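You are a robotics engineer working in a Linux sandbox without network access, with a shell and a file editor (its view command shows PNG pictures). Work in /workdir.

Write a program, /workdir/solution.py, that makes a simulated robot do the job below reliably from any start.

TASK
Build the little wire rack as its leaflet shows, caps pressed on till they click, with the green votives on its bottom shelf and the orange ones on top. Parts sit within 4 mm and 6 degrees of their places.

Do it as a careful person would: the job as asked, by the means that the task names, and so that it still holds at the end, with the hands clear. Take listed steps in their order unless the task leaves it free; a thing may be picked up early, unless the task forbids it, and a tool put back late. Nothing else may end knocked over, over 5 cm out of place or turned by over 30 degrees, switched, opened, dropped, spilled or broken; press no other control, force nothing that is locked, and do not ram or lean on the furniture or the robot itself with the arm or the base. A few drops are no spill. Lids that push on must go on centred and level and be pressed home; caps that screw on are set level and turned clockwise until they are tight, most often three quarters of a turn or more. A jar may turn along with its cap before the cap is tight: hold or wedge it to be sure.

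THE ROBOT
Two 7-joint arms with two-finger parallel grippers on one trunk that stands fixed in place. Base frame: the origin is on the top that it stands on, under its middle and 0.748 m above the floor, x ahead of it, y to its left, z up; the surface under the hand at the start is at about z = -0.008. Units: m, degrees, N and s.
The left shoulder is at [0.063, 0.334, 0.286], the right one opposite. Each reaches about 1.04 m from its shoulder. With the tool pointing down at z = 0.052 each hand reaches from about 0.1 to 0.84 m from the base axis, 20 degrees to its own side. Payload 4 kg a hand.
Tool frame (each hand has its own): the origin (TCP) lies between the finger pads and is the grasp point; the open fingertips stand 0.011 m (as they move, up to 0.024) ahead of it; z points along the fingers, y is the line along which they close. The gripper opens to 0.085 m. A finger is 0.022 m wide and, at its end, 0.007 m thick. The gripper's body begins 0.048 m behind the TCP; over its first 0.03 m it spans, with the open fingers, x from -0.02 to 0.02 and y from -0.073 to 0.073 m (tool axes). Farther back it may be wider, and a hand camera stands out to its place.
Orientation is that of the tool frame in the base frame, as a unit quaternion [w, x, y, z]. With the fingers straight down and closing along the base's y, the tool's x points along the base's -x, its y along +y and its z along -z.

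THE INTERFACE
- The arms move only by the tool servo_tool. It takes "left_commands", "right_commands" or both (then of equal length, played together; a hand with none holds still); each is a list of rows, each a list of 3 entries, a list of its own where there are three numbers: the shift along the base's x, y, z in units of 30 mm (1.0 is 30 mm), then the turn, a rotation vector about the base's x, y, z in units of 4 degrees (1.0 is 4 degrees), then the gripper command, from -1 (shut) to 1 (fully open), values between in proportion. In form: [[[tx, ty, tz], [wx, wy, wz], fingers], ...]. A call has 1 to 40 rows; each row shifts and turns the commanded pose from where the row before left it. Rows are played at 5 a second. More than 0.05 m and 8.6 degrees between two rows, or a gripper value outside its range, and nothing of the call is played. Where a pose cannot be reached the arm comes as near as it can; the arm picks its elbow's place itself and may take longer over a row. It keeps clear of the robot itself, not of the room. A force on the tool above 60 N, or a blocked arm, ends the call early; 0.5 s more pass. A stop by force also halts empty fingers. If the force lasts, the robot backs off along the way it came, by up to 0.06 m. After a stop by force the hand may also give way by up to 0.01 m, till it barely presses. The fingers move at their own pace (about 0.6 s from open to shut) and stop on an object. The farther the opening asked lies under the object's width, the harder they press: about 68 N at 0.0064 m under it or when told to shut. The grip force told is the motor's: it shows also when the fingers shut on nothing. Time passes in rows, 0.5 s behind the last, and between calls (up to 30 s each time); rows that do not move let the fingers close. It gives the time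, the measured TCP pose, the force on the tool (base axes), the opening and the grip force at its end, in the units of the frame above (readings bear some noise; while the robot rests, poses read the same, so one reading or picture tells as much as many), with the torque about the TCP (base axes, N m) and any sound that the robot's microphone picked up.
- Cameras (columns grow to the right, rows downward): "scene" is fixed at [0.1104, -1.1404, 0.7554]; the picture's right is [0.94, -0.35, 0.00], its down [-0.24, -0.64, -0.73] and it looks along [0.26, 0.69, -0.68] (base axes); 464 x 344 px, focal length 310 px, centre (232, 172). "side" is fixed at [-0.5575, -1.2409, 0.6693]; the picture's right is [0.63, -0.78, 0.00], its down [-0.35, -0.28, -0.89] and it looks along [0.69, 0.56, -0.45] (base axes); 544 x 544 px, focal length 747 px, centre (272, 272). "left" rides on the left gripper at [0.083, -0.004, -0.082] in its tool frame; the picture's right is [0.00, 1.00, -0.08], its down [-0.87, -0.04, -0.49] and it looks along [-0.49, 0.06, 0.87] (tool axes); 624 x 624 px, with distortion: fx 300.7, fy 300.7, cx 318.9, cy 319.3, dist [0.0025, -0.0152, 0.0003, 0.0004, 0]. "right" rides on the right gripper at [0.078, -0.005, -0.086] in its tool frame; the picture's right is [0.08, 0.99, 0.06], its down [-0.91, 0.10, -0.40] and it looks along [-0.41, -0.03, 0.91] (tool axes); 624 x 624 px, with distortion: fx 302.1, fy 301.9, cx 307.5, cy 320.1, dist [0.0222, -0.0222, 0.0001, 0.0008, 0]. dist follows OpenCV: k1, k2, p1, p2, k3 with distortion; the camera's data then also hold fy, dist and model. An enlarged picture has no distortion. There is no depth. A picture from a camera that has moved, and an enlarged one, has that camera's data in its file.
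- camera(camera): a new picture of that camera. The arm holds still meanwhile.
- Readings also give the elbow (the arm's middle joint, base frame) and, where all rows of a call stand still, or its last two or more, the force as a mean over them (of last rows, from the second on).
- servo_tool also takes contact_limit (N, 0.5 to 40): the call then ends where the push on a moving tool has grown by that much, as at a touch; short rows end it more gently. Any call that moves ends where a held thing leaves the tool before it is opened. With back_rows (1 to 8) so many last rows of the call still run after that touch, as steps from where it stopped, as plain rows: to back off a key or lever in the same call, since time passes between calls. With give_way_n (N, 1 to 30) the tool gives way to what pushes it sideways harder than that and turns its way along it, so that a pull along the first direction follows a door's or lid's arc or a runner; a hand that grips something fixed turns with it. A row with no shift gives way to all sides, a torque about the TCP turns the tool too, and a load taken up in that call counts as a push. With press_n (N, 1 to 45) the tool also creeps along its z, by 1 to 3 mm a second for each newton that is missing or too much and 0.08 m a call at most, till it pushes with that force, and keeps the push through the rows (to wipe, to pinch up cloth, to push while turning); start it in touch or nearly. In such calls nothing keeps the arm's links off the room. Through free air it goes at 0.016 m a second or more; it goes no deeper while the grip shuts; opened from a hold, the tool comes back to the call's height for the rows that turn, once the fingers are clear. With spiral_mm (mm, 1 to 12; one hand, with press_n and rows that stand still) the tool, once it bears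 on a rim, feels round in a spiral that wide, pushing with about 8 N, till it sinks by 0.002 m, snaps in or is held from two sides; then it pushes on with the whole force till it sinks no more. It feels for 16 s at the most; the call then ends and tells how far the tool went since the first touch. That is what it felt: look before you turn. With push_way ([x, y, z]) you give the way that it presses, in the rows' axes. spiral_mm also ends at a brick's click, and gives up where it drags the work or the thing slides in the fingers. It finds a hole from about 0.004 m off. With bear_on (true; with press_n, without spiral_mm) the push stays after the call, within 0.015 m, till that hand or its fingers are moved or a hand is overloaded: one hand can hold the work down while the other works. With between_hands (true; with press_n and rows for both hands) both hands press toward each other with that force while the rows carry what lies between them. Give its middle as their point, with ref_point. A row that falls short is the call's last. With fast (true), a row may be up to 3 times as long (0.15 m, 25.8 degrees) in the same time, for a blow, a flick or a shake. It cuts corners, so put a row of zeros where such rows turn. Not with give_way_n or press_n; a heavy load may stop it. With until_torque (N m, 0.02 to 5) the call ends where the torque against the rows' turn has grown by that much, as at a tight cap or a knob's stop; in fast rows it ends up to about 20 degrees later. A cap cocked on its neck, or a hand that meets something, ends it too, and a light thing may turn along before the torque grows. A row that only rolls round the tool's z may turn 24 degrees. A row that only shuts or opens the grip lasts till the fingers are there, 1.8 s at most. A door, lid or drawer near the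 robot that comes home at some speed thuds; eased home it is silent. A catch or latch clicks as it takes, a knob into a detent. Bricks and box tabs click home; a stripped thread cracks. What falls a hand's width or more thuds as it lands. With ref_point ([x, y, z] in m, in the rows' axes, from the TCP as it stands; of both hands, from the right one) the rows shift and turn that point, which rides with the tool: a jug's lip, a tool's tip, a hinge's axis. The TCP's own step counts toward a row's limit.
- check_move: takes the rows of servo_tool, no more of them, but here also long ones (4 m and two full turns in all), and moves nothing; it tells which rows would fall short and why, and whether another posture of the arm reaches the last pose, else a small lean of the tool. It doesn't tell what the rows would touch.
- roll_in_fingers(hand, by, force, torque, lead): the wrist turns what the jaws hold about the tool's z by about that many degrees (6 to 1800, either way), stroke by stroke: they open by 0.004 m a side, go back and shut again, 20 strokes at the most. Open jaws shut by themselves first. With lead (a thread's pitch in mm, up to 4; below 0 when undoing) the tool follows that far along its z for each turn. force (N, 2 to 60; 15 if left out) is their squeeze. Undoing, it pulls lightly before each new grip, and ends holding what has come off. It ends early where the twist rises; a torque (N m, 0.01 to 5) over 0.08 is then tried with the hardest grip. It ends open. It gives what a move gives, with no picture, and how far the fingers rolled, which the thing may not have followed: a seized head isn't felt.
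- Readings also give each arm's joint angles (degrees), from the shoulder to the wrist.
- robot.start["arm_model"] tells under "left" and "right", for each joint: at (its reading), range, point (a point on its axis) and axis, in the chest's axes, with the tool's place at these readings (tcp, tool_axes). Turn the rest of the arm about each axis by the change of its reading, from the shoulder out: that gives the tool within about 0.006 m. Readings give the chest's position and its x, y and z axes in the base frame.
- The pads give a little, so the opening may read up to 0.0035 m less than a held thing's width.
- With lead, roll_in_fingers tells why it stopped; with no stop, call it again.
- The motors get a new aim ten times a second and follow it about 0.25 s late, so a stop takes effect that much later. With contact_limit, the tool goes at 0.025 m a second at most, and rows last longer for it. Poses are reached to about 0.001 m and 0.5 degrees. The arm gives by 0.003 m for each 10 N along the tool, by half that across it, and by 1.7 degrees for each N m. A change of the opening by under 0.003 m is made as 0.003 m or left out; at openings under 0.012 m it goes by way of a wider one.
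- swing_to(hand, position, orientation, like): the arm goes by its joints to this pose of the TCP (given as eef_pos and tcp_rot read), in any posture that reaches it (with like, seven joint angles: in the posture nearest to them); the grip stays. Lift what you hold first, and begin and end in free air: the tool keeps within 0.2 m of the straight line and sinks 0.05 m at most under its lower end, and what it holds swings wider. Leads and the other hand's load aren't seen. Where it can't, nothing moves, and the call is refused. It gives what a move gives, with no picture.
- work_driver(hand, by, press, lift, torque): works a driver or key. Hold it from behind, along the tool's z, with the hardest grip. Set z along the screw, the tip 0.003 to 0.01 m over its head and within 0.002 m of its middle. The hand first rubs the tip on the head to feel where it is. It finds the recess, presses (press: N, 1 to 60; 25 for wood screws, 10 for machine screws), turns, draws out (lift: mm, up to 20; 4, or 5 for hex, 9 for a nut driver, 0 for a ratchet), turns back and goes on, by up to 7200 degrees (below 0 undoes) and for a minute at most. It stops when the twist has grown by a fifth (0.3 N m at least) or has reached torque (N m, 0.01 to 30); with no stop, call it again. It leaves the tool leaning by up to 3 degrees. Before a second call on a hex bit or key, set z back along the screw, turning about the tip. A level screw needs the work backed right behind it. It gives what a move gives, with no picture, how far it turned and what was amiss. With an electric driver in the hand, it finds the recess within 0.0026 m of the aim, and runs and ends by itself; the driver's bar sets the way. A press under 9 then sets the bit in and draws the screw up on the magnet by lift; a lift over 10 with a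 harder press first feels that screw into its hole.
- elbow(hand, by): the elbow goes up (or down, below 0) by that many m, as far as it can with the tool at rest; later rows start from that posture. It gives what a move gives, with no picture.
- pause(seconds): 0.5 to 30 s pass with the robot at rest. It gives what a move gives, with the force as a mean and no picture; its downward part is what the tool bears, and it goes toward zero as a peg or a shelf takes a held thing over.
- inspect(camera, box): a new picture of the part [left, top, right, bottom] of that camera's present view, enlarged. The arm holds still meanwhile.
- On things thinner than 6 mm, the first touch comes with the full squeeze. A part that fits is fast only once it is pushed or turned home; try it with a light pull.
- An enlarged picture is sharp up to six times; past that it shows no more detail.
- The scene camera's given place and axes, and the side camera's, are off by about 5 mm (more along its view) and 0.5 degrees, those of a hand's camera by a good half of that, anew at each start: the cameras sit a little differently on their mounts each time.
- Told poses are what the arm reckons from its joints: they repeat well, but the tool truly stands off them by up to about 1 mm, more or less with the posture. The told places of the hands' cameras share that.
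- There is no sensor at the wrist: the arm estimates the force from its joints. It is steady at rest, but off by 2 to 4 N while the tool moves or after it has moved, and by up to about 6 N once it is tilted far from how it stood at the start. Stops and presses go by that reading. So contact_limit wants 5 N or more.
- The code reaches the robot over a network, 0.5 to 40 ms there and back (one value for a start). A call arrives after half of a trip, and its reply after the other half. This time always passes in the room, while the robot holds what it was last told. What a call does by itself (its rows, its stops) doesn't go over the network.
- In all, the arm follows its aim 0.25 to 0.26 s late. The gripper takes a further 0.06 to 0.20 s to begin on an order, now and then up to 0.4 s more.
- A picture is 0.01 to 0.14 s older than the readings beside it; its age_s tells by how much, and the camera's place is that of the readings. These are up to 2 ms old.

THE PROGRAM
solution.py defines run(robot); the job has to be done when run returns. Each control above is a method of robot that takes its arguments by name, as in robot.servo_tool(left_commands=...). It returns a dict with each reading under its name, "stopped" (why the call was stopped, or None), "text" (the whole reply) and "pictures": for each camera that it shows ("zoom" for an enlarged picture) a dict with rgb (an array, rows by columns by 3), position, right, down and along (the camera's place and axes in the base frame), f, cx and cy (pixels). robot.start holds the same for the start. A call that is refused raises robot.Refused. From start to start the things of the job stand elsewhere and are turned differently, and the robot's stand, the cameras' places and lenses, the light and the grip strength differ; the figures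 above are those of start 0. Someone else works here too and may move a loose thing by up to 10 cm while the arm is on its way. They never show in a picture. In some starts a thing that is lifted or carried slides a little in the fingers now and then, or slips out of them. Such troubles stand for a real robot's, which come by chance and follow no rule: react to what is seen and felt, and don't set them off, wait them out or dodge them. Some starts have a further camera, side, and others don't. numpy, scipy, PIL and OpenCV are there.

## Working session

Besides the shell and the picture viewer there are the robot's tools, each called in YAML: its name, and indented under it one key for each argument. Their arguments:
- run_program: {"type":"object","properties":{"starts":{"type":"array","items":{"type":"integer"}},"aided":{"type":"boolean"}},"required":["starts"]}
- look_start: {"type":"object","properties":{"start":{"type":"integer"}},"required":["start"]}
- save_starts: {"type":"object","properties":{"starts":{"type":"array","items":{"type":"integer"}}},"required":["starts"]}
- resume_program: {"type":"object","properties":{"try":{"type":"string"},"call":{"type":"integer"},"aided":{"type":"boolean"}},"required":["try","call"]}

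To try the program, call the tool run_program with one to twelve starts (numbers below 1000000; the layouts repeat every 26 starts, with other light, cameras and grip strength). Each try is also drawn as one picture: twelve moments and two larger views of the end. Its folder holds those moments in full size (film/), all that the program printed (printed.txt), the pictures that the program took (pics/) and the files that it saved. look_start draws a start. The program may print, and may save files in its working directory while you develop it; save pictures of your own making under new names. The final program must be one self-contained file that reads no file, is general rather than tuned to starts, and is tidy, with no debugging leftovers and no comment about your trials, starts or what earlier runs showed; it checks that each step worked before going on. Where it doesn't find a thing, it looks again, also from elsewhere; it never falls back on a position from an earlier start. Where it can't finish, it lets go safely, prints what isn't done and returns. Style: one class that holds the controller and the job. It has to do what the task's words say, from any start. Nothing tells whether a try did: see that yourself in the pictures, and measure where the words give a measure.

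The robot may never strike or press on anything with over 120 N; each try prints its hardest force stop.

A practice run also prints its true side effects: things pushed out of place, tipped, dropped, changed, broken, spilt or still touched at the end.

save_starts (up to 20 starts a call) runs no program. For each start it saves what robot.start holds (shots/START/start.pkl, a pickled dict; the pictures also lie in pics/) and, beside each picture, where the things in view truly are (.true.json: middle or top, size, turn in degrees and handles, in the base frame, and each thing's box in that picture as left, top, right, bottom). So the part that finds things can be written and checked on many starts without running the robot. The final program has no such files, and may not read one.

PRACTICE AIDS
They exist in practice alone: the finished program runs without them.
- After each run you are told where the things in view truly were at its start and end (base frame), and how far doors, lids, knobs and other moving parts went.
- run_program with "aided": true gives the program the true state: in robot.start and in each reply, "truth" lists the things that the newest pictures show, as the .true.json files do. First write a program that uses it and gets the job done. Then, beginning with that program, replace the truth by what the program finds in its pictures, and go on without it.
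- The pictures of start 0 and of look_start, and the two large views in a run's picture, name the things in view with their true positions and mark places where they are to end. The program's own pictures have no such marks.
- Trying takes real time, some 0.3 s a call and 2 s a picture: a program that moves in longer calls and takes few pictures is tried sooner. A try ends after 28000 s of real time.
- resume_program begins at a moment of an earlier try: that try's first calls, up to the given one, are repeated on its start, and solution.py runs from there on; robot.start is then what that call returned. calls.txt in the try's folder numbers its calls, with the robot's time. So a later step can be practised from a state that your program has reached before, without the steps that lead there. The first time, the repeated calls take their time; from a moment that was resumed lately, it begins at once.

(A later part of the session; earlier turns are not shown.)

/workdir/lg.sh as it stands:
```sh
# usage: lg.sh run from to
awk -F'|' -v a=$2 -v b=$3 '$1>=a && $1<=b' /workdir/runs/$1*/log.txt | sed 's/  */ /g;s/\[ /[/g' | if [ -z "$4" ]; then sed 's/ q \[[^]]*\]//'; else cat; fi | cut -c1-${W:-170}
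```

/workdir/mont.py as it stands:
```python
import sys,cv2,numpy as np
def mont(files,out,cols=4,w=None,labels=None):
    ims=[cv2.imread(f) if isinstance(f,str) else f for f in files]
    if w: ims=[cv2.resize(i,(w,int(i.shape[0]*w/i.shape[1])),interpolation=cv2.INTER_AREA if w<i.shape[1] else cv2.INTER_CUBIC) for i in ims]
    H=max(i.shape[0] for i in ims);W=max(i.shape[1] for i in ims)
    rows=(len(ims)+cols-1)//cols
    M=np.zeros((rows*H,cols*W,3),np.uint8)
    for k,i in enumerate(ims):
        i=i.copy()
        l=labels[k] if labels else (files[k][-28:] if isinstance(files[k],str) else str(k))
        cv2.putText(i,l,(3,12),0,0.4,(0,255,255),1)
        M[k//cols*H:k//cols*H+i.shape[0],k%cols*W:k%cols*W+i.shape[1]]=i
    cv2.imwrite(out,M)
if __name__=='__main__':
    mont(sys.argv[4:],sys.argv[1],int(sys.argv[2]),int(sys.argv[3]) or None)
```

run_program:
  starts: [52,53,54,55,56,57,58,59,60,61,62,63]

```text
start 52: the program ran to its end; ended at 1009 s after 729 calls; force stops 0; side effects: none; picture: runs/020_start52/film.png
truly, at the start (base frame, m): footed wire shelf middle [0.325, -0.4, 0.01], turned -85.0 degrees; long post middle [0.447, -0.518, 0.069], turned 174.0 degrees; long post middle [0.493, -0.422, 0.069], turned -81.0 degrees; long post middle [0.454, -0.39, 0.069], turned 118.0 degrees; long post middle [0.516, -0.52, 0.069], turned -43.0 degrees; small wire shelf middle [0.275, -0.14, 0.0], turned -95.0 degrees; short post middle [0.492, -0.5, 0.055], turned 35.0 degrees; short post middle [0.495, -0.382, 0.055], turned 157.0 degrees; short post middle [0.462, -0.347, 0.055], turned 19.0 degrees; short post middle [0.458, -0.559, 0.055], turned -69.0 degrees; small wire shelf middle [0.121, -0.68, 0.0], turned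 -176.0 degrees; guard rail middle [0.542, -0.696, 0.019], turned 90.0 degrees; guard rail middle [0.501, -0.695, 0.019], turned 90.0 degrees; green votive middle [0.492, -0.092, 0.018], turned -81.0 degrees; green votive middle [0.481, -0.231, 0.018], turned -120.0 degrees; orange votive middle [0.401, -0.202, 0.018], turned -160.0 degrees
truly, at the end (base frame, m): footed wire shelf middle [0.324, -0.4, 0.01], turned -85.0 degrees; long post middle [0.258, -0.297, 0.075], turned -152.0 degrees; long post middle [0.372, -0.287, 0.075], turned -60.0 degrees; long post middle [0.276, -0.512, 0.075], turned 92.0 degrees; long post middle [0.391, -0.502, 0.075], turned -53.0 degrees; small wire shelf middle [0.325, -0.399, 0.195], turned 95.0 degrees; short post middle [0.276, -0.512, 0.17], turned 9.0 degrees; short post middle [0.257, -0.297, 0.17], turned 176.0 degrees; short post middle [0.391, -0.502, 0.17], turned -7.0 degrees; short post middle [0.372, -0.287, 0.17], turned -35.0 degrees; small wire shelf middle [0.325, -0.4, 0.115], turned -85.0 degrees; guard rail middle [0.39, -0.393, 0.214], turned 95.0 degrees; guard rail middle [0.258, -0.405, 0.214], turned 95.0 degrees; green votive middle [0.32, -0.363, 0.039], turned -103.0 degrees; green votive middle [0.327, -0.437, 0.039], turned -145.0 degrees; orange votive middle [0.321, -0.363, 0.228], turned 176.0 degrees
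Setback: a votive is not where it should be; looking again.
The rack is built and stocked.

start 53: the program ran to its end; ended at 1053 s after 743 calls; force stops 0; side effects: none; picture: runs/020_start53/film.png
truly, at the start (base frame, m): footed wire shelf middle [0.241, -0.279, 0.012], turned 89.0 degrees; long post middle [0.432, -0.382, 0.069], turned -128.0 degrees; long post middle [0.479, -0.256, 0.069], turned 105.0 degrees; long post middle [0.425, -0.349, 0.069], turned 130.0 degrees; long post middle [0.385, -0.323, 0.069], turned 78.0 degrees; small wire shelf middle [0.261, -0.048, 0.002], turned -3.0 degrees; short post middle [0.399, -0.375, 0.055], turned -159.0 degrees; short post middle [0.492, -0.284, 0.055], turned -135.0 degrees; short post middle [0.442, -0.22, 0.055], turned 123.0 degrees; short post middle [0.458, -0.284, 0.055], turned -138.0 degrees; small wire shelf middle [0.185, -0.548, 0.002], turned 73.0 degrees; guard rail middle [0.459, -0.537, 0.021], turned 78.0 degrees; guard rail middle [0.42, -0.529, 0.021], turned 78.0 degrees; green votive middle [0.471, -0.014, 0.02], turned -97.0 degrees; green votive middle [0.609, -0.058, 0.02], turned 69.0 degrees; orange votive middle [0.431, -0.065, 0.02], turned 166.0 degrees
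truly, at the end (base frame, m): footed wire shelf middle [0.241, -0.279, 0.012], turned 89.0 degrees; long post middle [0.188, -0.173, 0.075], turned -69.0 degrees; long post middle [0.183, -0.383, 0.075], turned 59.0 degrees; long post middle [0.299, -0.175, 0.075], turned 175.0 degrees; long post middle [0.295, -0.385, 0.075], turned 62.0 degrees; small wire shelf middle [0.242, -0.279, 0.114], turned 89.0 degrees; short post middle [0.184, -0.382, 0.167], turned -176.0 degrees; short post middle [0.295, -0.385, 0.167], turned -150.0 degrees; short post middle [0.188, -0.173, 0.167], turned 152.0 degrees; short post middle [0.299, -0.175, 0.167], turned -110.0 degrees; small wire shelf middle [0.242, -0.278, 0.192], turned -91.0 degrees; guard rail middle [0.305, -0.279, 0.21], turned 89.0 degrees; guard rail middle [0.179, -0.277, 0.21], turned 89.0 degrees; green votive middle [0.241, -0.315, 0.04], turned -129.0 degrees; green votive middle [0.242, -0.243, 0.04], turned -52.0 degrees; orange votive middle [0.242, -0.315, 0.224], turned 135.0 degrees
The rack is built and stocked.

start 54: the program ran to its end; ended at 1079 s after 780 calls; force stops 0; side effects: none; picture: runs/020_start54/film.png
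truly, at the start (base frame, m): footed wire shelf middle [0.26, -0.386, 0.008], turned -88.0 degrees; long post middle [0.379, -0.3, 0.064], turned 120.0 degrees; long post middle [0.407, -0.487, 0.064], turned 53.0 degrees; long post middle [0.423, -0.511, 0.064], turned -113.0 degrees; long post middle [0.36, -0.266, 0.064], turned -176.0 degrees; small wire shelf middle [0.225, -0.117, -0.003], turned -112.0 degrees; short post middle [0.43, -0.271, 0.05], turned -99.0 degrees; short post middle [0.389, -0.519, 0.05], turned 56.0 degrees; short post middle [0.398, -0.244, 0.05], turned -147.0 degrees; short post middle [0.371, -0.487, 0.05], turned 99.0 degrees; small wire shelf middle [0.246, -0.651, -0.003], turned -102.0 degrees; guard rail middle [0.469, -0.674, 0.016], turned 110.0 degrees; guard rail middle [0.432, -0.688, 0.016], turned 110.0 degrees; green votive middle [0.381, -0.359, 0.015], turned -43.0 degrees; green votive middle [0.475, -0.082, 0.015], turned -97.0 degrees; orange votive middle [0.45, -0.026, 0.015], turned -11.0 degrees
truly, at the end (base frame, m): footed wire shelf middle [0.26, -0.386, 0.008], turned -88.0 degrees; long post middle [0.208, -0.492, 0.07], turned 62.0 degrees; long post middle [0.318, -0.489, 0.07], turned 34.0 degrees; long post middle [0.312, -0.281, 0.07], turned -83.0 degrees; long post middle [0.202, -0.284, 0.07], turned 173.0 degrees; small wire shelf middle [0.26, -0.386, 0.108], turned 91.0 degrees; short post middle [0.207, -0.492, 0.161], turned -162.0 degrees; short post middle [0.201, -0.284, 0.161], turned 104.0 degrees; short post middle [0.318, -0.489, 0.161], turned 170.0 degrees; short post middle [0.312, -0.281, 0.161], turned 130.0 degrees; small wire shelf middle [0.259, -0.386, 0.185], turned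 -88.0 degrees; guard rail middle [0.32, -0.384, 0.203], turned 92.0 degrees; guard rail middle [0.196, -0.388, 0.203], turned 92.0 degrees; green votive middle [0.263, -0.423, 0.035], turned -56.0 degrees; green votive middle [0.26, -0.352, 0.035], turned -113.0 degrees; orange votive middle [0.258, -0.352, 0.217], turned -55.0 degrees
Setback: a rail would not go into its place; looking again.
The rack is built and stocked.

start 55: the program ran to its end; ended at 1195 s after 936 calls; force stops 0; side effects: none; picture: runs/020_start55/film.png
truly, at the start (base frame, m): footed wire shelf middle [0.267, -0.254, 0.012], turned -91.0 degrees; long post middle [0.461, -0.379, 0.072], turned -14.0 degrees; long post middle [0.433, -0.2, 0.072], turned -106.0 degrees; long post middle [0.441, -0.159, 0.072], turned -111.0 degrees; long post middle [0.395, -0.212, 0.072], turned -26.0 degrees; small wire shelf middle [0.204, 0.008, 0.001], turned 89.0 degrees; short post middle [0.393, -0.371, 0.058], turned -142.0 degrees; short post middle [0.41, -0.337, 0.058], turned 65.0 degrees; short post middle [0.405, -0.177, 0.058], turned 130.0 degrees; short post middle [0.442, -0.346, 0.058], turned -54.0 degrees; small wire shelf middle [0.167, -0.525, 0.001], turned -5.0 degrees; guard rail middle [0.462, -0.567, 0.022], turned 97.0 degrees; guard rail middle [0.42, -0.572, 0.022], turned 97.0 degrees; green votive middle [0.541, 0.086, 0.02], turned 180.0 degrees; green votive middle [0.433, -0.277, 0.02], turned 119.0 degrees; orange votive middle [0.469, -0.041, 0.02], turned -89.0 degrees
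truly, at the end (base frame, m): footed wire shelf middle [0.267, -0.254, 0.012], turned -91.0 degrees; long post middle [0.325, -0.365, 0.079], turned -15.0 degrees; long post middle [0.209, -0.142, 0.079], turned -76.0 degrees; long post middle [0.327, -0.144, 0.079], turned -97.0 degrees; long post middle [0.207, -0.363, 0.079], turned -72.0 degrees; small wire shelf middle [0.267, -0.254, 0.119], turned 89.0 degrees; short post middle [0.207, -0.363, 0.176], turned -141.0 degrees; short post middle [0.209, -0.142, 0.176], turned 109.0 degrees; short post middle [0.325, -0.365, 0.176], turned 100.0 degrees; short post middle [0.328, -0.144, 0.176], turned -11.0 degrees; small wire shelf middle [0.268, -0.253, 0.202], turned 89.0 degrees; guard rail middle [0.202, -0.252, 0.221], turned -91.0 degrees; guard rail middle [0.334, -0.253, 0.221], turned 89.0 degrees; green votive middle [0.269, -0.292, 0.041], turned 134.0 degrees; green votive middle [0.269, -0.214, 0.041], turned 148.0 degrees; orange votive middle [0.269, -0.214, 0.235], turned -90.0 degrees
Setback: a votive is not where it should be; looking again.
Setback: the fingers met something on their way to a shelf; looking again.
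Setback: the fingers met something on their way to a shelf; looking again.
Setback: a rail has moved; looking again.
The rack is built and stocked.

start 56: the program ran to its end; ended at 1061 s after 818 calls; force stops 0; side effects: none; picture: runs/020_start56/film.png
truly, at the start (base frame, m): footed wire shelf middle [0.334, -0.411, 0.016], turned -93.0 degrees; long post middle [0.454, -0.318, 0.072], turned -4.0 degrees; long post middle [0.487, -0.31, 0.072], turned -166.0 degrees; long post middle [0.455, -0.489, 0.072], turned -25.0 degrees; long post middle [0.44, -0.525, 0.072], turned -81.0 degrees; small wire shelf middle [0.166, -0.126, 0.006], turned -73.0 degrees; short post middle [0.488, -0.356, 0.059], turned -72.0 degrees; short post middle [0.445, -0.368, 0.059], turned 15.0 degrees; short post middle [0.502, -0.552, 0.059], turned -8.0 degrees; short post middle [0.491, -0.512, 0.059], turned -8.0 degrees; small wire shelf middle [0.099, -0.594, 0.006], turned -173.0 degrees; guard rail middle [0.475, -0.708, 0.025], turned 108.0 degrees; guard rail middle [0.438, -0.72, 0.025], turned 108.0 degrees; green votive middle [0.368, -0.175, 0.024], turned -86.0 degrees; green votive middle [0.461, -0.142, 0.024], turned -114.0 degrees; orange votive middle [0.471, -0.207, 0.024], turned -140.0 degrees
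truly, at the end (base frame, m): footed wire shelf middle [0.334, -0.412, 0.016], turned -93.0 degrees; long post middle [0.273, -0.512, 0.078], turned -53.0 degrees; long post middle [0.285, -0.306, 0.078], turned -169.0 degrees; long post middle [0.394, -0.312, 0.078], turned 2.0 degrees; long post middle [0.383, -0.517, 0.078], turned -83.0 degrees; small wire shelf middle [0.334, -0.412, 0.192], turned -93.0 degrees; short post middle [0.383, -0.518, 0.168], turned -105.0 degrees; short post middle [0.394, -0.312, 0.168], turned 27.0 degrees; short post middle [0.274, -0.512, 0.168], turned -26.0 degrees; short post middle [0.285, -0.306, 0.168], turned 18.0 degrees; small wire shelf middle [0.334, -0.412, 0.116], turned -93.0 degrees; guard rail middle [0.273, -0.409, 0.21], turned 87.0 degrees; guard rail middle [0.395, -0.415, 0.21], turned 87.0 degrees; green votive middle [0.332, -0.447, 0.043], turned -134.0 degrees; green votive middle [0.337, -0.376, 0.043], turned -147.0 degrees; orange votive middle [0.337, -0.377, 0.223], turned -173.0 degrees
Setback: a votive is not where it should be; looking again.
Setback: a rail has moved; looking again.
The rack is built and stocked.

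start 57: the program ran to its end; ended at 1166 s after 882 calls; force stops 0; side effects: none; picture: runs/020_start57/film.png
truly, at the start (base frame, m): footed wire shelf middle [0.252, -0.248, 0.014], turned 161.0 degrees; long post middle [0.532, -0.4, 0.068], turned 42.0 degrees; long post middle [0.48, -0.411, 0.068], turned -144.0 degrees; long post middle [0.498, -0.186, 0.068], turned -124.0 degrees; long post middle [0.489, -0.44, 0.068], turned 35.0 degrees; small wire shelf middle [0.23, -0.017, 0.004], turned 21.0 degrees; short post middle [0.492, -0.222, 0.055], turned -106.0 degrees; short post middle [0.521, -0.373, 0.055], turned 53.0 degrees; short post middle [0.446, -0.178, 0.055], turned -93.0 degrees; short post middle [0.46, -0.218, 0.055], turned -178.0 degrees; small wire shelf middle [0.19, -0.554, 0.004], turned 63.0 degrees; guard rail middle [0.528, -0.57, 0.022], turned 72.0 degrees; guard rail middle [0.492, -0.558, 0.022], turned 72.0 degrees; green votive middle [0.446, 0.043, 0.021], turned -117.0 degrees; green votive middle [0.571, 0.067, 0.021], turned 66.0 degrees; orange votive middle [0.524, -0.101, 0.021], turned -77.0 degrees
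truly, at the end (base frame, m): footed wire shelf middle [0.251, -0.249, 0.014], turned 162.0 degrees; long post middle [0.329, -0.332, 0.074], turned 55.0 degrees; long post middle [0.172, -0.167, 0.074], turned -74.0 degrees; long post middle [0.363, -0.231, 0.074], turned -139.0 degrees; long post middle [0.138, -0.269, 0.074], turned 107.0 degrees; small wire shelf middle [0.251, -0.249, 0.111], turned -18.0 degrees; short post middle [0.138, -0.269, 0.162], turned -139.0 degrees; short post middle [0.329, -0.332, 0.162], turned 65.0 degrees; short post middle [0.363, -0.231, 0.162], turned -96.0 degrees; short post middle [0.172, -0.167, 0.162], turned 163.0 degrees; small wire shelf middle [0.25, -0.25, 0.185], turned 162.0 degrees; guard rail middle [0.23, -0.307, 0.203], turned 162.0 degrees; guard rail middle [0.269, -0.191, 0.203], turned 162.0 degrees; green votive middle [0.282, -0.263, 0.04], turned -153.0 degrees; green votive middle [0.217, -0.24, 0.04], turned 17.0 degrees; orange votive middle [0.217, -0.24, 0.216], turned -99.0 degrees
Setback: a long post slipped out of the fingers; looking again.
Setback: the fingers met something on their way to a shelf; looking again.
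The rack is built and stocked.

start 58: the program ran to its end; ended at 1403 s after 1200 calls; force stops 0; side effects: none; picture: runs/020_start58/film.png
truly, at the start (base frame, m): footed wire shelf middle [0.268, -0.065, 0.01], turned 16.0 degrees; long post middle [0.477, -0.069, 0.071], turned -77.0 degrees; long post middle [0.494, 0.012, 0.071], turned 160.0 degrees; long post middle [0.493, -0.173, 0.071], turned 138.0 degrees; long post middle [0.457, -0.181, 0.071], turned -168.0 degrees; small wire shelf middle [0.271, 0.21, -0.001], turned -93.0 degrees; short post middle [0.508, -0.018, 0.056], turned -137.0 degrees; short post middle [0.522, -0.161, 0.056], turned -112.0 degrees; short post middle [0.457, -0.029, 0.056], turned 145.0 degrees; short post middle [0.505, -0.204, 0.056], turned 153.0 degrees; small wire shelf middle [0.344, -0.367, -0.001], turned -86.0 degrees; guard rail middle [0.503, -0.383, 0.02], turned 97.0 degrees; guard rail middle [0.46, -0.388, 0.02], turned 97.0 degrees; green votive middle [0.44, 0.274, 0.018], turned 177.0 degrees; green votive middle [0.418, 0.167, 0.018], turned -87.0 degrees; orange votive middle [0.493, 0.137, 0.018], turned 85.0 degrees
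truly, at the end (base frame, m): footed wire shelf middle [0.268, -0.065, 0.01], turned 17.0 degrees; long post middle [0.393, -0.09, 0.078], turned -91.0 degrees; long post middle [0.177, -0.155, 0.078], turned 116.0 degrees; long post middle [0.143, -0.039, 0.078], turned 109.0 degrees; long post middle [0.359, 0.025, 0.078], turned -166.0 degrees; small wire shelf middle [0.268, -0.065, 0.119], turned -163.0 degrees; short post middle [0.177, -0.154, 0.177], turned -179.0 degrees; short post middle [0.36, 0.025, 0.177], turned -110.0 degrees; short post middle [0.394, -0.09, 0.177], turned 132.0 degrees; short post middle [0.143, -0.039, 0.177], turned 125.0 degrees; small wire shelf middle [0.269, -0.064, 0.203], turned -163.0 degrees; guard rail middle [0.25, -0.001, 0.223], turned -163.0 degrees; guard rail middle [0.288, -0.129, 0.223], turned -163.0 degrees; green votive middle [0.306, -0.054, 0.04], turned 134.0 degrees; green votive middle [0.231, -0.076, 0.04], turned -130.0 degrees; orange votive middle [0.493, 0.137, 0.018], turned 85.0 degrees
Setback: the fingers missed a cap; looking again.
Setback: a rail would not go into its place; looking again.
Setback: a rail has moved; looking again.
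Setback: a rail has moved; looking again.
Setback: a rail is off its place; looking again.
Stopped: no rail is to be seen. Not fitted: 1 x rail, 2 x orange votive.

start 59: the program ran to its end; ended at 958 s after 702 calls; force stops 0; side effects: none; picture: runs/020_start59/film.png
truly, at the start (base frame, m): footed wire shelf middle [0.351, -0.315, 0.018], turned -88.0 degrees; long post middle [0.514, -0.476, 0.076], turned -172.0 degrees; long post middle [0.503, -0.241, 0.076], turned -23.0 degrees; long post middle [0.46, -0.414, 0.076], turned -163.0 degrees; long post middle [0.515, -0.439, 0.076], turned 89.0 degrees; small wire shelf middle [0.27, -0.023, 0.007], turned -88.0 degrees; short post middle [0.473, -0.454, 0.062], turned 30.0 degrees; short post middle [0.529, -0.209, 0.062], turned 62.0 degrees; short post middle [0.474, -0.211, 0.062], turned 179.0 degrees; short post middle [0.474, -0.249, 0.062], turned -11.0 degrees; small wire shelf middle [0.216, -0.582, 0.007], turned 28.0 degrees; guard rail middle [0.537, -0.587, 0.027], turned 102.0 degrees; guard rail middle [0.496, -0.595, 0.027], turned 102.0 degrees; green votive middle [0.418, -0.125, 0.025], turned -86.0 degrees; green votive middle [0.457, 0.072, 0.025], turned -56.0 degrees; orange votive middle [0.521, -0.139, 0.025], turned -96.0 degrees
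truly, at the end (base frame, m): footed wire shelf middle [0.351, -0.316, 0.018], turned -88.0 degrees; long post middle [0.297, -0.426, 0.083], turned -171.0 degrees; long post middle [0.406, -0.206, 0.083], turned -20.0 degrees; long post middle [0.29, -0.21, 0.083], turned -117.0 degrees; long post middle [0.413, -0.422, 0.083], turned 90.0 degrees; small wire shelf middle [0.351, -0.317, 0.203], turned -88.0 degrees; short post middle [0.29, -0.21, 0.177], turned 77.0 degrees; short post middle [0.297, -0.426, 0.177], turned 19.0 degrees; short post middle [0.412, -0.423, 0.177], turned 153.0 degrees; short post middle [0.406, -0.206, 0.177], turned -6.0 degrees; small wire shelf middle [0.352, -0.316, 0.122], turned 92.0 degrees; guard rail middle [0.286, -0.318, 0.222], turned 92.0 degrees; guard rail middle [0.415, -0.314, 0.222], turned 91.0 degrees; green votive middle [0.353, -0.355, 0.046], turned -122.0 degrees; green votive middle [0.35, -0.279, 0.046], turned -77.0 degrees; orange votive middle [0.353, -0.353, 0.236], turned -154.0 degrees
The rack is built and stocked.

start 60: the program ran to its end; ended at 837 s after 631 calls; force stops 0; side effects: none; picture: runs/020_start60/film.png
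truly, at the start (base frame, m): footed wire shelf middle [0.363, -0.423, 0.01], turned -87.0 degrees; long post middle [0.509, -0.477, 0.064], turned -1.0 degrees; long post middle [0.468, -0.354, 0.064], turned -18.0 degrees; long post middle [0.5, -0.356, 0.064], turned 13.0 degrees; long post middle [0.492, -0.515, 0.064], turned 93.0 degrees; small wire shelf middle [0.221, -0.192, 0.0], turned -111.0 degrees; short post middle [0.514, -0.533, 0.05], turned 41.0 degrees; short post middle [0.521, -0.31, 0.05], turned -19.0 degrees; short post middle [0.455, -0.305, 0.05], turned 10.0 degrees; short post middle [0.473, -0.495, 0.05], turned 100.0 degrees; small wire shelf middle [0.365, -0.704, 0.0], turned -91.0 degrees; guard rail middle [0.568, -0.673, 0.019], turned 100.0 degrees; guard rail middle [0.531, -0.68, 0.019], turned 100.0 degrees; green votive middle [0.374, -0.279, 0.017], turned -76.0 degrees; green votive middle [0.506, -0.201, 0.017], turned -110.0 degrees; orange votive middle [0.546, -0.02, 0.017], turned -12.0 degrees
truly, at the end (base frame, m): footed wire shelf middle [0.362, -0.423, 0.01], turned -87.0 degrees; long post middle [0.42, -0.518, 0.069], turned -13.0 degrees; long post middle [0.315, -0.524, 0.069], turned -44.0 degrees; long post middle [0.305, -0.328, 0.069], turned 16.0 degrees; long post middle [0.409, -0.323, 0.069], turned 110.0 degrees; small wire shelf middle [0.363, -0.424, 0.178], turned 93.0 degrees; short post middle [0.315, -0.524, 0.155], turned 29.0 degrees; short post middle [0.42, -0.518, 0.155], turned -46.0 degrees; short post middle [0.41, -0.323, 0.155], turned 13.0 degrees; short post middle [0.305, -0.328, 0.155], turned 119.0 degrees; small wire shelf middle [0.362, -0.423, 0.105], turned -87.0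 degrees; guard rail middle [0.304, -0.426, 0.195], turned 93.0 degrees; guard rail middle [0.42, -0.42, 0.195], turned 93.0 degrees; green votive middle [0.364, -0.457, 0.036], turned 122.0 degrees; green votive middle [0.361, -0.389, 0.036], turned -152.0 degrees; orange votive middle [0.546, -0.02, 0.017], turned -12.0 degrees
Setback: a rail is off its place; looking again.
Stopped: no hand can bring a rail to its place. Not fitted: 1 x rail, 2 x orange votive.

start 61: the program ran to its end; ended at 749 s after 688 calls; force stops 0; side effects: none; picture: runs/020_start61/film.png
truly, at the start (base frame, m): footed wire shelf middle [0.205, 0.06, 0.008], turned -93.0 degrees; long post middle [0.484, 0.152, 0.064], turned 112.0 degrees; long post middle [0.435, 0.177, 0.064], turned 51.0 degrees; long post middle [0.468, -0.093, 0.064], turned 125.0 degrees; long post middle [0.435, -0.098, 0.064], turned 19.0 degrees; small wire shelf middle [0.267, 0.333, -0.002], turned -72.0 degrees; short post middle [0.431, -0.051, 0.05], turned 91.0 degrees; short post middle [0.479, 0.185, 0.05], turned 51.0 degrees; short post middle [0.47, -0.058, 0.05], turned 64.0 degrees; short post middle [0.463, 0.126, 0.05], turned 52.0 degrees; small wire shelf middle [0.265, -0.237, -0.002], turned -97.0 degrees; guard rail middle [0.545, -0.237, 0.017], turned 97.0 degrees; guard rail middle [0.506, -0.242, 0.017], turned 97.0 degrees; green votive middle [0.409, 0.328, 0.016], turned -100.0 degrees; green votive middle [0.417, 0.401, 0.016], turned -177.0 degrees; orange votive middle [0.484, 0.033, 0.016], turned -69.0 degrees
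truly, at the end (base frame, m): footed wire shelf middle [0.205, 0.06, 0.008], turned -93.0 degrees; long post middle [0.145, -0.04, 0.07], turned 95.0 degrees; long post middle [0.255, -0.045, 0.07], turned 17.0 degrees; long post middle [0.155, 0.166, 0.07], turned 137.0 degrees; long post middle [0.265, 0.16, 0.07], turned 31.0 degrees; small wire shelf middle [0.204, 0.397, -0.002], turned -73.0 degrees; short post middle [0.255, -0.045, 0.16], turned 73.0 degrees; short post middle [0.265, 0.161, 0.16], turned 33.0 degrees; short post middle [0.145, -0.039, 0.16], turned 32.0 degrees; short post middle [0.155, 0.166, 0.16], turned 19.0 degrees; small wire shelf middle [0.205, 0.06, 0.108], turned -93.0 degrees; guard rail middle [0.545, -0.237, 0.017], turned 97.0 degrees; guard rail middle [0.506, -0.242, 0.017], turned 97.0 degrees; green votive middle [0.206, 0.095, 0.035], turned -163.0 degrees; green votive middle [0.203, 0.026, 0.035], turned 105.0 degrees; orange votive middle [0.484, 0.033, 0.016], turned -69.0 degrees
Setback: the fingers missed a shelf; looking again.
Setback: no camera can be brought over the work; looking again.
Setback: no camera can be brought over the work; looking again.
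Setback: no camera can be brought over the work; looking again.
Setback: no camera can be brought over the work; looking again.
Setback: no camera can be brought over the work; looking again.
Stopped: a shelf could not be fitted. Not fitted: 1 x shelf, 4 x cap, 2 x rail, 2 x orange votive.

start 62: the program ran to its end; ended at 1075 s after 803 calls; force stops 0; side effects: none; picture: runs/020_start62/film.png
truly, at the start (base frame, m): footed wire shelf middle [0.209, -0.279, 0.009], turned 95.0 degrees; long post middle [0.465, -0.385, 0.068], turned 127.0 degrees; long post middle [0.456, -0.344, 0.068], turned -69.0 degrees; long post middle [0.419, -0.349, 0.068], turned -143.0 degrees; long post middle [0.443, -0.403, 0.068], turned -148.0 degrees; small wire shelf middle [0.218, 0.014, -0.002], turned -179.0 degrees; short post middle [0.495, -0.199, 0.053], turned -111.0 degrees; short post middle [0.484, -0.165, 0.053], turned -60.0 degrees; short post middle [0.45, -0.174, 0.053], turned 165.0 degrees; short post middle [0.435, -0.212, 0.053], turned 156.0 degrees; small wire shelf middle [0.203, -0.531, -0.002], turned 5.0 degrees; guard rail middle [0.42, -0.541, 0.018], turned 88.0 degrees; guard rail middle [0.379, -0.539, 0.018], turned 88.0 degrees; green votive middle [0.417, 0.026, 0.017], turned 105.0 degrees; green votive middle [0.477, -0.017, 0.017], turned 36.0 degrees; orange votive middle [0.604, 0.043, 0.017], turned 43.0 degrees
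truly, at the end (base frame, m): footed wire shelf middle [0.208, -0.279, 0.009], turned 95.0 degrees; long post middle [0.275, -0.382, 0.074], turned 117.0 degrees; long post middle [0.16, -0.392, 0.074], turned -108.0 degrees; long post middle [0.141, -0.176, 0.074], turned 148.0 degrees; long post middle [0.256, -0.166, 0.074], turned -97.0 degrees; small wire shelf middle [0.209, -0.279, 0.114], turned -85.0 degrees; short post middle [0.256, -0.166, 0.169], turned -91.0 degrees; short post middle [0.275, -0.382, 0.169], turned -99.0 degrees; short post middle [0.141, -0.176, 0.169], turned -159.0 degrees; short post middle [0.16, -0.392, 0.169], turned 100.0 degrees; small wire shelf middle [0.208, -0.279, 0.194], turned 95.0 degrees; guard rail middle [0.272, -0.273, 0.213], turned 95.0 degrees; guard rail middle [0.144, -0.285, 0.213], turned -85.0 degrees; green votive middle [0.212, -0.318, 0.038], turned 65.0 degrees; green votive middle [0.205, -0.243, 0.038], turned -4.0 degrees; orange votive middle [0.205, -0.242, 0.227], turned 33.0 degrees
Setback: a long post is not where it should be; looking again.
Setback: the fingers missed a shelf; looking again.
The rack is built and stocked.

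start 63: the program ran to its end; ended at 1105 s after 786 calls; force stops 0; side effects: none; picture: runs/020_start63/film.png
truly, at the start (base frame, m): footed wire shelf middle [0.328, -0.03, 0.016], turned -94.0 degrees; long post middle [0.515, -0.153, 0.076], turned 92.0 degrees; long post middle [0.509, 0.068, 0.076], turned 15.0 degrees; long post middle [0.492, -0.088, 0.076], turned -147.0 degrees; long post middle [0.486, -0.134, 0.076], turned -154.0 degrees; small wire shelf middle [0.243, 0.264, 0.005], turned -87.0 degrees; short post middle [0.504, 0.028, 0.061], turned -140.0 degrees; short post middle [0.474, 0.06, 0.061], turned 42.0 degrees; short post middle [0.537, -0.101, 0.061], turned -137.0 degrees; short post middle [0.471, 0.011, 0.061], turned -132.0 degrees; small wire shelf middle [0.24, -0.254, 0.005], turned -177.0 degrees; guard rail middle [0.473, -0.331, 0.025], turned 102.0 degrees; guard rail middle [0.432, -0.339, 0.025], turned 102.0 degrees; green votive middle [0.393, 0.398, 0.024], turned -71.0 degrees; green votive middle [0.378, 0.248, 0.024], turned -84.0 degrees; orange votive middle [0.408, 0.166, 0.024], turned -47.0 degrees
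truly, at the end (base frame, m): footed wire shelf middle [0.328, -0.03, 0.016], turned -94.0 degrees; long post middle [0.263, -0.135, 0.082], turned 94.0 degrees; long post middle [0.393, 0.076, 0.082], turned 10.0 degrees; long post middle [0.276, 0.084, 0.082], turned -156.0 degrees; long post middle [0.379, -0.142, 0.082], turned -158.0 degrees; small wire shelf middle [0.328, -0.03, 0.204], turned -93.0 degrees; short post middle [0.379, -0.142, 0.178], turned -143.0 degrees; short post middle [0.263, -0.135, 0.178], turned 39.0 degrees; short post middle [0.276, 0.084, 0.178], turned -94.0 degrees; short post middle [0.393, 0.077, 0.178], turned -123.0 degrees; small wire shelf middle [0.328, -0.029, 0.122], turned -94.0 degrees; guard rail middle [0.393, -0.033, 0.223], turned 87.0 degrees; guard rail middle [0.262, -0.026, 0.223], turned -93.0 degrees; green votive middle [0.326, -0.068, 0.045], turned -132.0 degrees; green votive middle [0.33, 0.007, 0.045], turned -117.0 degrees; orange votive middle [0.326, -0.067, 0.237], turned -51.0 degrees
Setback: a votive is not where it should be; looking again.
The rack is built and stocked.
```

```bash
cd /workdir; grep -n "PLAN\|PRINT\|SEAT\|  M \|!!" runs/020_start58/log.txt | awk -F'[:|]' '$2>640' | cut -c1-170 | sed 's/  */ /g' | grep -A200 "PLAN rail" | head -80
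```

```text
600:676|912 PLAN rail right [ 502.0 -382.6 -3.3] cost 3.1 tilt 0 0 part 0 0 
604:680|918 M locate #113 [-0.1 -0.7 -0.0 0.0 0.0 -0.0] 74/0.0/-1
608:684|928 M locate #114 [-0.2 0.2 0.0 0.0 0.0 -0.1] 84/0.0/0
616:692|941 M put #115 [0.0 0.1 0.0 0.0 0.0 0.0] 68/0.0/0
620:695|946 SEAT False [ 0.1 0.3 21.3]
625:700|950 M put #116 [-0.3 -0.3 0.0 0.0 0.0 0.0] 68/0.0/0
628:702|954 SEAT False [ 0.2 0.6 33.0]
633:707|958 M put #117 [-0.2 0.1 0.0 0.0 0.0 0.0] 66/0.0/0
636:709|961 SEAT False [ 0.0 0.7 33.0]
638:710|962 !! put a rail would not go into its place
639:710|962 PRINT Setback: a rail would not go into its place; looking again.
649:719|995 SEAT False [ 3.5 0.1 20.5]
671:764|1026 M find_rack #118 [ 0.0 -0.1 -0.1 0.0 0.0 0.2] 85/0.0/-1 83/0.0/0 90/0.0/1 91/0.0/1
672:764|1026 PLAN rail right [ 461.6 -388.8 -3.3] cost 3.1 tilt 0 0 part 0 0 
676:768|1032 M locate #122 [-0.0 0.3 -0.0 0.0 0.0 -0.1] 76/0.0/-1
680:772|1041 M locate #123 [ 0.4 -0.5 -0.0 0.0 0.0 -0.0] 85/0.0/-0
688:780|1055 M put #124 [ 0.2 0.3 -0.0 0.0 0.0 0.0] 75/0.0/1
693:784|1064 SEAT True [-0.2 0.3 -0.5]
699:790|1074 M locate #125 [ 0.2 0.9 -0.0 0.0 0.0 0.4] 76/0.0/-2
701:790|1074 PLAN rail right [ 505.1 -383.2 -3.7] cost 3.2 tilt 0 0 part 0 0 
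705:794|1080 M locate #126 [-2.4 -2.3 -0.0 0.0 0.0 -0.1] 69/0.0/-0
709:798|1089 M locate #127 [ 2.6 0.9 0.0 0.0 0.0 -0.1] 69/0.0/1
710:798|1089 !! pick a rail has moved
711:798|1089 PRINT Setback: a rail has moved; looking again.
731:840|1117 M find_rack #128 [-0.0 -0.4 -0.4 0.0 0.0 0.2] 91/0.2/2 92/0.1/1 72/0.2/-1
732:840|1117 PLAN rail right [ 504.6 -383.1 -3.4] cost 3.1 tilt 0 0 part 0 0 
736:844|1123 M locate #131 [-2.8 -2.9 -0.0 0.0 0.0 -0.1] 68/0.0/-1
740:848|1132 M locate #132 [ 2.7 1.4 0.0 0.0 0.0 -0.1] 68/0.0/0
741:848|1132 !! pick a rail has moved
742:848|1132 PRINT Setback: a rail has moved; looking again.
762:890|1163 M find_rack #133 [-0.1 0.0 0.0 0.0 0.0 -0.0] 91/0.2/1 92/0.2/1 73/0.2/-1
763:890|1163 PLAN rail right [ 504.6 -383.0 -2.9] cost 3.1 tilt 0 0 part 0 0 
767:894|1169 M locate #136 [-0.3 -3.0 -0.0 0.0 0.0 0.0] 69/0.0/-2
771:898|1178 M locate #137 [-0.1 1.3 0.0 0.0 0.0 -0.1] 67/0.0/0
779:906|1193 M put #138 [-0.0 0.3 0.0 0.0 0.0 0.0] 75/0.0/0
784:910|1202 SEAT True [-0.2 0.4 0.4]
790:916|1212 M locate #139 [-3.6 -1.4 0.0 0.0 0.0 -0.1] 63/0.0/1
791:916|1212 PRINT Setback: a rail is off its place; looking again.
905:1196|1395 M find_rack #140 [-1.0 -0.2 0.2 0.0 0.0 -0.1] 65/0.1/1 48/0.1/1 66/0.0/-1
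906:1196|1395 PRINT Stopped: no rail is to be seen. Not fitted: 1 x rail, 2 x orange votive.
```

```bash
cd /workdir && for r in 60 54; do echo == $r; grep "PLAN\|PRINT\|SEAT\|  M \|!!" runs/020_start$r/log.txt | cut -c1-170 | sed 's/  */ /g' | grep -A32 -m1 "PLAN rail"; done
```

```text
== 60
534|716 PLAN rail right [ 567.7 -674.3 -2.1] cost 4.1 tilt 0 0 part 0 0 
538|722 M locate #115 [-0.9 -1.3 -0.0 0.0 0.0 0.1] 54/0.0/-1
542|731 M locate #116 [ 1.7 -0.3 0.0 0.0 0.0 0.4] 57/0.0/1
550|745 M put #117 [ 0.5 -0.3 -0.0 0.0 0.0 0.0] 78/0.0/-1
554|754 SEAT True [ 0.4 -0.2 -0.9]
560|764 M locate #118 [ 1.2 0.2 -0.0 0.0 0.0 0.1] 59/0.0/-1
560|764 PLAN rail right [ 530.6 -676.8 -3.1] cost 4.6 tilt 0 0 part 0 0 
564|770 M locate #119 [ 1.1 1.5 -0.0 0.0 0.0 -0.3] 63/0.0/-1
568|777 M locate #120 [ 0.9 0.1 0.0 0.0 0.0 -0.7] 76/0.0/1
576|790 M put #121 [-0.0 0.3 0.0 0.0 0.0 0.0] 73/0.0/-1
580|799 SEAT True [ 0.5 0.2 -1.7]
586|809 M locate #122 [-3.6 -0.6 0.1 0.0 0.0 -0.0] 54/0.0/2
586|809 PRINT Setback: a rail is off its place; looking again.
628|831 M find_rack #123 [-0.2 -0.2 -0.3 0.0 0.0 -0.1] 44/0.1/1 48/0.2/3 74/0.2/-1
628|831 PRINT Stopped: no hand can bring a rail to its place. Not fitted: 1 x rail, 2 x orange votive.
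== 54
588|796 PLAN rail right [ 431.9 -690.0 -5.4] cost 4.0 tilt 0 0 part 0 0 
592|802 M locate #109 [-0.6 0.5 -0.0 0.0 0.0 -0.1] 80/0.0/-1
596|810 M locate #110 [-0.7 -0.4 -0.0 0.0 0.0 0.0] 80/0.0/-1
604|824 M put #111 [ 0.9 -0.0 -0.0 0.0 0.0 0.0] 64/0.0/-0
608|832 SEAT True [ 0.1 -0.2 0.2]
614|842 M locate #112 [ 0.0 0.3 -0.0 0.0 0.0 -0.0] 65/0.0/-1
614|842 PLAN rail right [ 469.0 -676.1 -5.6] cost 3.8 tilt 0 0 part 0 0 
618|848 M locate #113 [ 0.9 -1.1 -0.0 0.0 0.0 -0.1] 72/0.0/-1
622|856 M locate #114 [ 0.7 0.5 -0.0 0.0 0.0 -0.0] 83/0.0/-0
630|869 M put #115 [0.1 0.1 0.0 0.0 0.0 0.0] 67/0.0/-0
634|879 SEAT False [ 0.2 -0.1 -5.7]
639|883 M put #116 [0.1 0.3 0.0 0.0 0.0 0.0] 68/0.0/-0
644|896 SEAT False [-1.5 -1.9 -5.4]
649|901 M put #117 [ 0.2 -0.4 0.0 0.0 0.0 0.0] 68/0.0/-0
654|913 SEAT False [ 2.1 0.3 -11.4]
655|916 !! put a rail would not go into its place
655|916 PRINT Setback: a rail would not go into its place; looking again.
662|933 SEAT False [ 0.3 -0.7 -5.5]
706|961 M find_rack #118 [-1.0 1.2 1.1 0.0 0.0 -0.2] 69/0.3/-0 89/0.3/-1 52/0.7/-2
706|961 PLAN rail right [ 475.8 -673.3 -5.3] cost 3.7 tilt 0 0 part 0 0 
710|966 M locate #121 [-0.1 0.5 -0.0 0.0 0.0 -0.1] 67/0.0/-0
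714|974 M locate #122 [ 1.0 -0.7 -0.0 0.0 0.0 0.1] 58/0.0/-1
722|987 M put #123 [ 0.4 -0.3 -0.0 0.0 0.0 0.0] 68/0.0/-1
726|996 SEAT True [ 0.8 -0.4 -1.0]
732|1005 M locate #124 [-0.2 -0.6 0.0 0.0 0.0 0.0] 65/0.0/0
739|1008 M find_rack #125 [-0.2 -0.5 -0.9 0.0 0.0 0.1] 86/0.2/0 79/0.2/1 77/0.2/0 82/0.1/0
739|1008 PLAN votive right [449.6 -27.3 -9.5] cost 0.4 tilt 0 0 part 0 0 
743|1015 M locate #129 [ 0.0 0.6 -0.0 0.0 0.0 0.0] 79/0.0/-0
751|1028 M feel #130 [ 0.1 -0.3 0.0 -0.0 -0.0 0.0] 87 0.3s
755|1036 SEAT True [ 0.9 -0.2 0.1]
758|1040 M locate #131 [-0.4 -0.7 -0.0 0.0 0.0 0.0] 86/0.0/-0
758|1040 PLAN votive right [ 417.4 -146.5 -9.6] cost 0.4 tilt 0 0 part 0 0 
762|1047 M locate #132 [-0.0 0.7 -0.0 0.0 0.0 0.0] 79/0.0/-0
```

```bash
cd /workdir && cat ov.sh; sh lg.sh 020_start58 608 650; sh lg.sh 020_start54 622 662;  sh ov.sh 020_start58 113 114 115 126 127 139
```

```text
# usage: ov.sh run n n n ...
r=$(ls -d /workdir/runs/$1*); shift; f=""; for n in "$@"; do f="$f $r/o/$(printf %03d $n).jpg"; done; python /workdir/mont.py /workdir/v/ov.png ${C:-4} ${S:-440} $f
608|832 swing r [547.3 -442.0 340.1] F [-1.4 -1.2 2.8] w 31.9 0.0 
609|833 servo r [547.0 -442.9 339.5] F [-1.4 -0.2 3.0] w 31.9 0.1 
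616|834 servo r [547.0 -442.8 339.6] F [-1.4 -0.3 3.1] w 31.9 0.1 
617|836 swing r [547.1 -217.1 340.1] F [0.1 -1.0 2.1] w 31.9 0.1 
618|837 servo r [547.2 -217.6 340.3] F [0.1 -1.0 2.1] w 31.9 0.0 
624|837 SURVEY 1.0717 -7.5 [('vo', 90), ('vo', 88), ('ra', 82), ('ra', 81), ('ca', 74)] MB 285 real 1460
624|837 [('vo', 527, 299), ('vo', 493, 137), ('ra', 459, -388), ('ra', 502, -383), ('ca', 698, -316)]
624|837 CARRY False
624|837 STEP cap
625|838 servo r [547.2 -217.6 340.2] F [0.1 -1.0 2.0] w 31.9 0.1 
626|841 swing r [264.7 -94.4 361.6] F [1.2 0.9 2.9] w 31.9 0.1 
627|842 servo r [265.3 -94.6 360.8] F [0.5 0.2 2.7] w 31.9 0.1 
631|842 M find_rack #102 [0.4 0.1 0.3 0.0 0.0 0.2] 50/0.3/0 86/0.3/1 90/0.2/-0 89/0.3/0
631|842 PLAN cap right [698.1 -316.3 -7.6] cost 3.1 tilt 18 18 part 0 0 
632|844 servo r [265.3 -94.6 360.8] F [0.5 0.3 2.6] w 31.9 0.1 
633|851 swing r [698.3 -340.6 234.6] F [-0.5 1.4 2.5] w 31.9 0.0 
634|854 servo r [697.9 -339.7 77.6] F [-0.7 1.6 2.0] w 31.9 0.0 
635|854 M locate #106 [0.7 -0.3 0.1 0.0 0.0 0.0] 75/0.0/1
636|855 servo r [698.5 -334.9 59.8] F [-0.4 1.6 3.2] w 31.9 0.0 
637|858 servo r [698.9 -321.2 20.2] F [1.0 -0.8 3.6] w 31.9 0.0 
638|860 servo r [698.9 -321.2 21.0] F [0.8 -0.6 3.3] w 22.3 48.0 
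639|862 servo r [698.7 -321.8 56.4] F [-1.1 -0.4 -0.7] w 22.3 47.7 
640|864 servo r [693.9 -320.5 304.5] F [-0.6 0.2 2.7] w 22.3 48.4 
641|866 swing r [460.1 -30.6 317.4] F [1.4 -0.8 1.5] w 22.3 48.0 
642|868 swing r [158.9 -21.4 304.7] F [0.9 -0.3 2.9] w 22.3 47.8 
643|870 servo r [160.3 -21.4 302.0] F [0.4 -0.3 3.2] w 22.3 47.4 
644|870 M feel #107 [0.1 0.0 -0.0 -0.0 -0.0 -0.0] 60 0.1s
645|870 M put #108 [-0.4 0.3 0.0 0.0 0.0 0.0] 70/0.0/1
646|872 servo r [145.3 -36.4 296.6] F [0.3 0.2 3.5] w 22.3 48.0 
647|874 servo r [146.1 -36.3 268.9] F [-1.2 -1.4 4.1] w 22.3 47.3 
648|876 servo r [146.2 -36.2 260.1] F [0.3 -0.2 4.1] w 22.3 47.8 
649|880 servo r [146.0 -35.8 241.4] F [-0.3 0.8 3.6] w 22.3 48.1 * {'stopped': 'touch'}
649|880 SEAT True [-0.0 0.4 1.3]
650|881 servo r [146.0 -35.8 241.3] F [-0.4 1.1 3.0] w 32.5 0.0 
622|856 M locate #114 [0.7 0.5 -0.0 0.0 0.0 -0.0] 83/0.0/-0
623|857 servo r [470.0 -674.7 74.1] F [0.3 -0.1 0.4] w 16.0 0.0 
624|860 servo r [470.3 -675.0 34.6] F [1.0 0.1 -0.2] w 16.0 0.1 
625|862 servo r [470.3 -675.0 34.7] F [1.4 -0.2 -0.8] w 3.6 44.1 
626|863 servo r [470.4 -674.8 69.2] F [0.9 -0.7 -1.5] w 3.6 43.7 
627|865 servo r [470.2 -674.4 200.8] F [1.1 -0.1 -1.3] w 3.6 43.7 
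628|868 swing r [322.3 -384.3 286.8] F [1.1 -0.9 0.1] w 3.6 43.5 
629|869 servo r [322.2 -385.0 286.4] F [2.0 -0.5 -0.2] w 3.6 43.7 
630|869 M put #115 [0.1 0.1 0.0 0.0 0.0 0.0] 67/0.0/-0
631|870 servo r [322.6 -385.5 272.9] F [0.3 -0.1 -0.5] w 3.6 43.8 
632|873 servo r [322.0 -384.3 243.6] F [1.6 -0.3 -0.9] w 3.6 44.0 
633|874 servo r [322.6 -384.9 236.6] F [0.8 -0.5 -0.9] w 3.6 44.6 
634|879 servo r [322.3 -385.0 216.1] F [1.2 0.3 -0.5] w 3.6 43.7 
634|879 SEAT False [0.2 -0.1 -5.7]
635|881 servo r [321.8 -385.2 246.7] F [0.2 -0.4 -0.9] w 3.6 43.6 
636|882 servo r [321.6 -384.9 281.4] F [1.4 -0.4 -1.3] w 3.6 43.6 
637|882 swing r [323.0 -384.6 287.3] F [0.9 0.3 -1.7] w 3.6 44.1 
638|883 servo r [321.5 -384.6 287.1] F [1.3 -0.4 -1.4] w 3.6 43.6 
639|883 M put #116 [0.1 0.3 0.0 0.0 0.0 0.0] 68/0.0/-0
640|885 servo r [321.9 -389.5 271.7] F [0.9 0.9 -0.4] w 3.6 44.2 
641|887 servo r [322.4 -390.1 244.8] F [0.6 0.3 -0.6] w 3.6 44.0 
642|889 servo r [322.5 -390.1 236.1] F [0.7 0.4 -0.3] w 3.6 43.9 
643|892 servo r [322.6 -389.3 226.8] F [0.1 -0.1 0.8] w 3.6 43.5 * {'stopped': 'touch'}
644|896 servo r [320.5 -391.7 216.4] F [1.1 0.4 1.0] w 3.6 43.7 * {'stopped': 'it sank and bears again, or is held from', 'the right tool went since the first touch': [-0
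644|896 SEAT False [-1.5 -1.9 -5.4]
645|898 servo r [321.0 -391.9 246.5] F [1.1 -0.4 -1.8] w 3.6 44.3 
646|899 servo r [320.6 -391.8 281.4] F [0.9 0.7 -0.5] w 3.6 44.0 
647|900 swing r [322.5 -384.5 287.1] F [0.4 -0.4 -0.9] w 3.6 43.9 
648|901 servo r [321.8 -385.2 286.6] F [1.3 -0.2 -1.2] w 3.6 44.2 
649|901 M put #117 [0.2 -0.4 0.0 0.0 0.0 0.0] 68/0.0/-0
650|902 servo r [321.9 -379.2 271.9] F [0.0 0.5 -0.5] w 3.6 44.4 
651|904 servo r [321.8 -379.4 244.1] F [2.3 -0.6 -0.7] w 3.6 44.0 
652|906 servo r [321.8 -379.4 235.8] F [0.3 0.2 -0.7] w 3.6 43.5 
653|909 servo r [322.7 -380.0 226.3] F [0.7 -0.2 -0.2] w 3.6 44.4 * {'stopped': 'touch'}
654|913 servo r [324.1 -379.3 210.4] F [0.7 -0.4 0.1] w 3.6 44.0 * {'stopped': 'it sank and bears again, or is held from', 'the right tool went since the first touch': [0
654|913 SEAT False [2.1 0.3 -11.4]
655|916 servo r [324.1 -379.7 247.4] F [1.6 -0.2 -2.3] w 3.6 43.8 
655|916 !! put a rail would not go into its place
655|916 PRINT Setback: a rail would not go into its place; looking again.
656|917 servo r [323.5 -379.6 269.9] F [0.3 -0.9 -1.8] w 3.6 44.0 
657|920 swing r [470.0 -674.5 269.6] F [0.2 0.9 -0.3] w 3.6 44.2 
658|923 servo r [469.9 -674.2 95.3] F [1.0 0.1 -0.5] w 3.6 44.7 
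659|924 servo r [470.0 -674.6 89.9] F [1.3 0.3 -0.7] w 3.6 44.3 
660|926 servo r [469.8 -674.9 61.8] F [0.4 -0.5 0.0] w 3.6 43.9 
661|927 servo r [469.9 -675.3 54.3] F [0.4 0.0 -1.1] w 3.6 44.0 
662|933 servo r [470.2 -675.4 29.2] F [0.7 0.4 3.5] w 3.6 43.8 
662|933 SEAT False [0.3 -0.7 -5.5]
```

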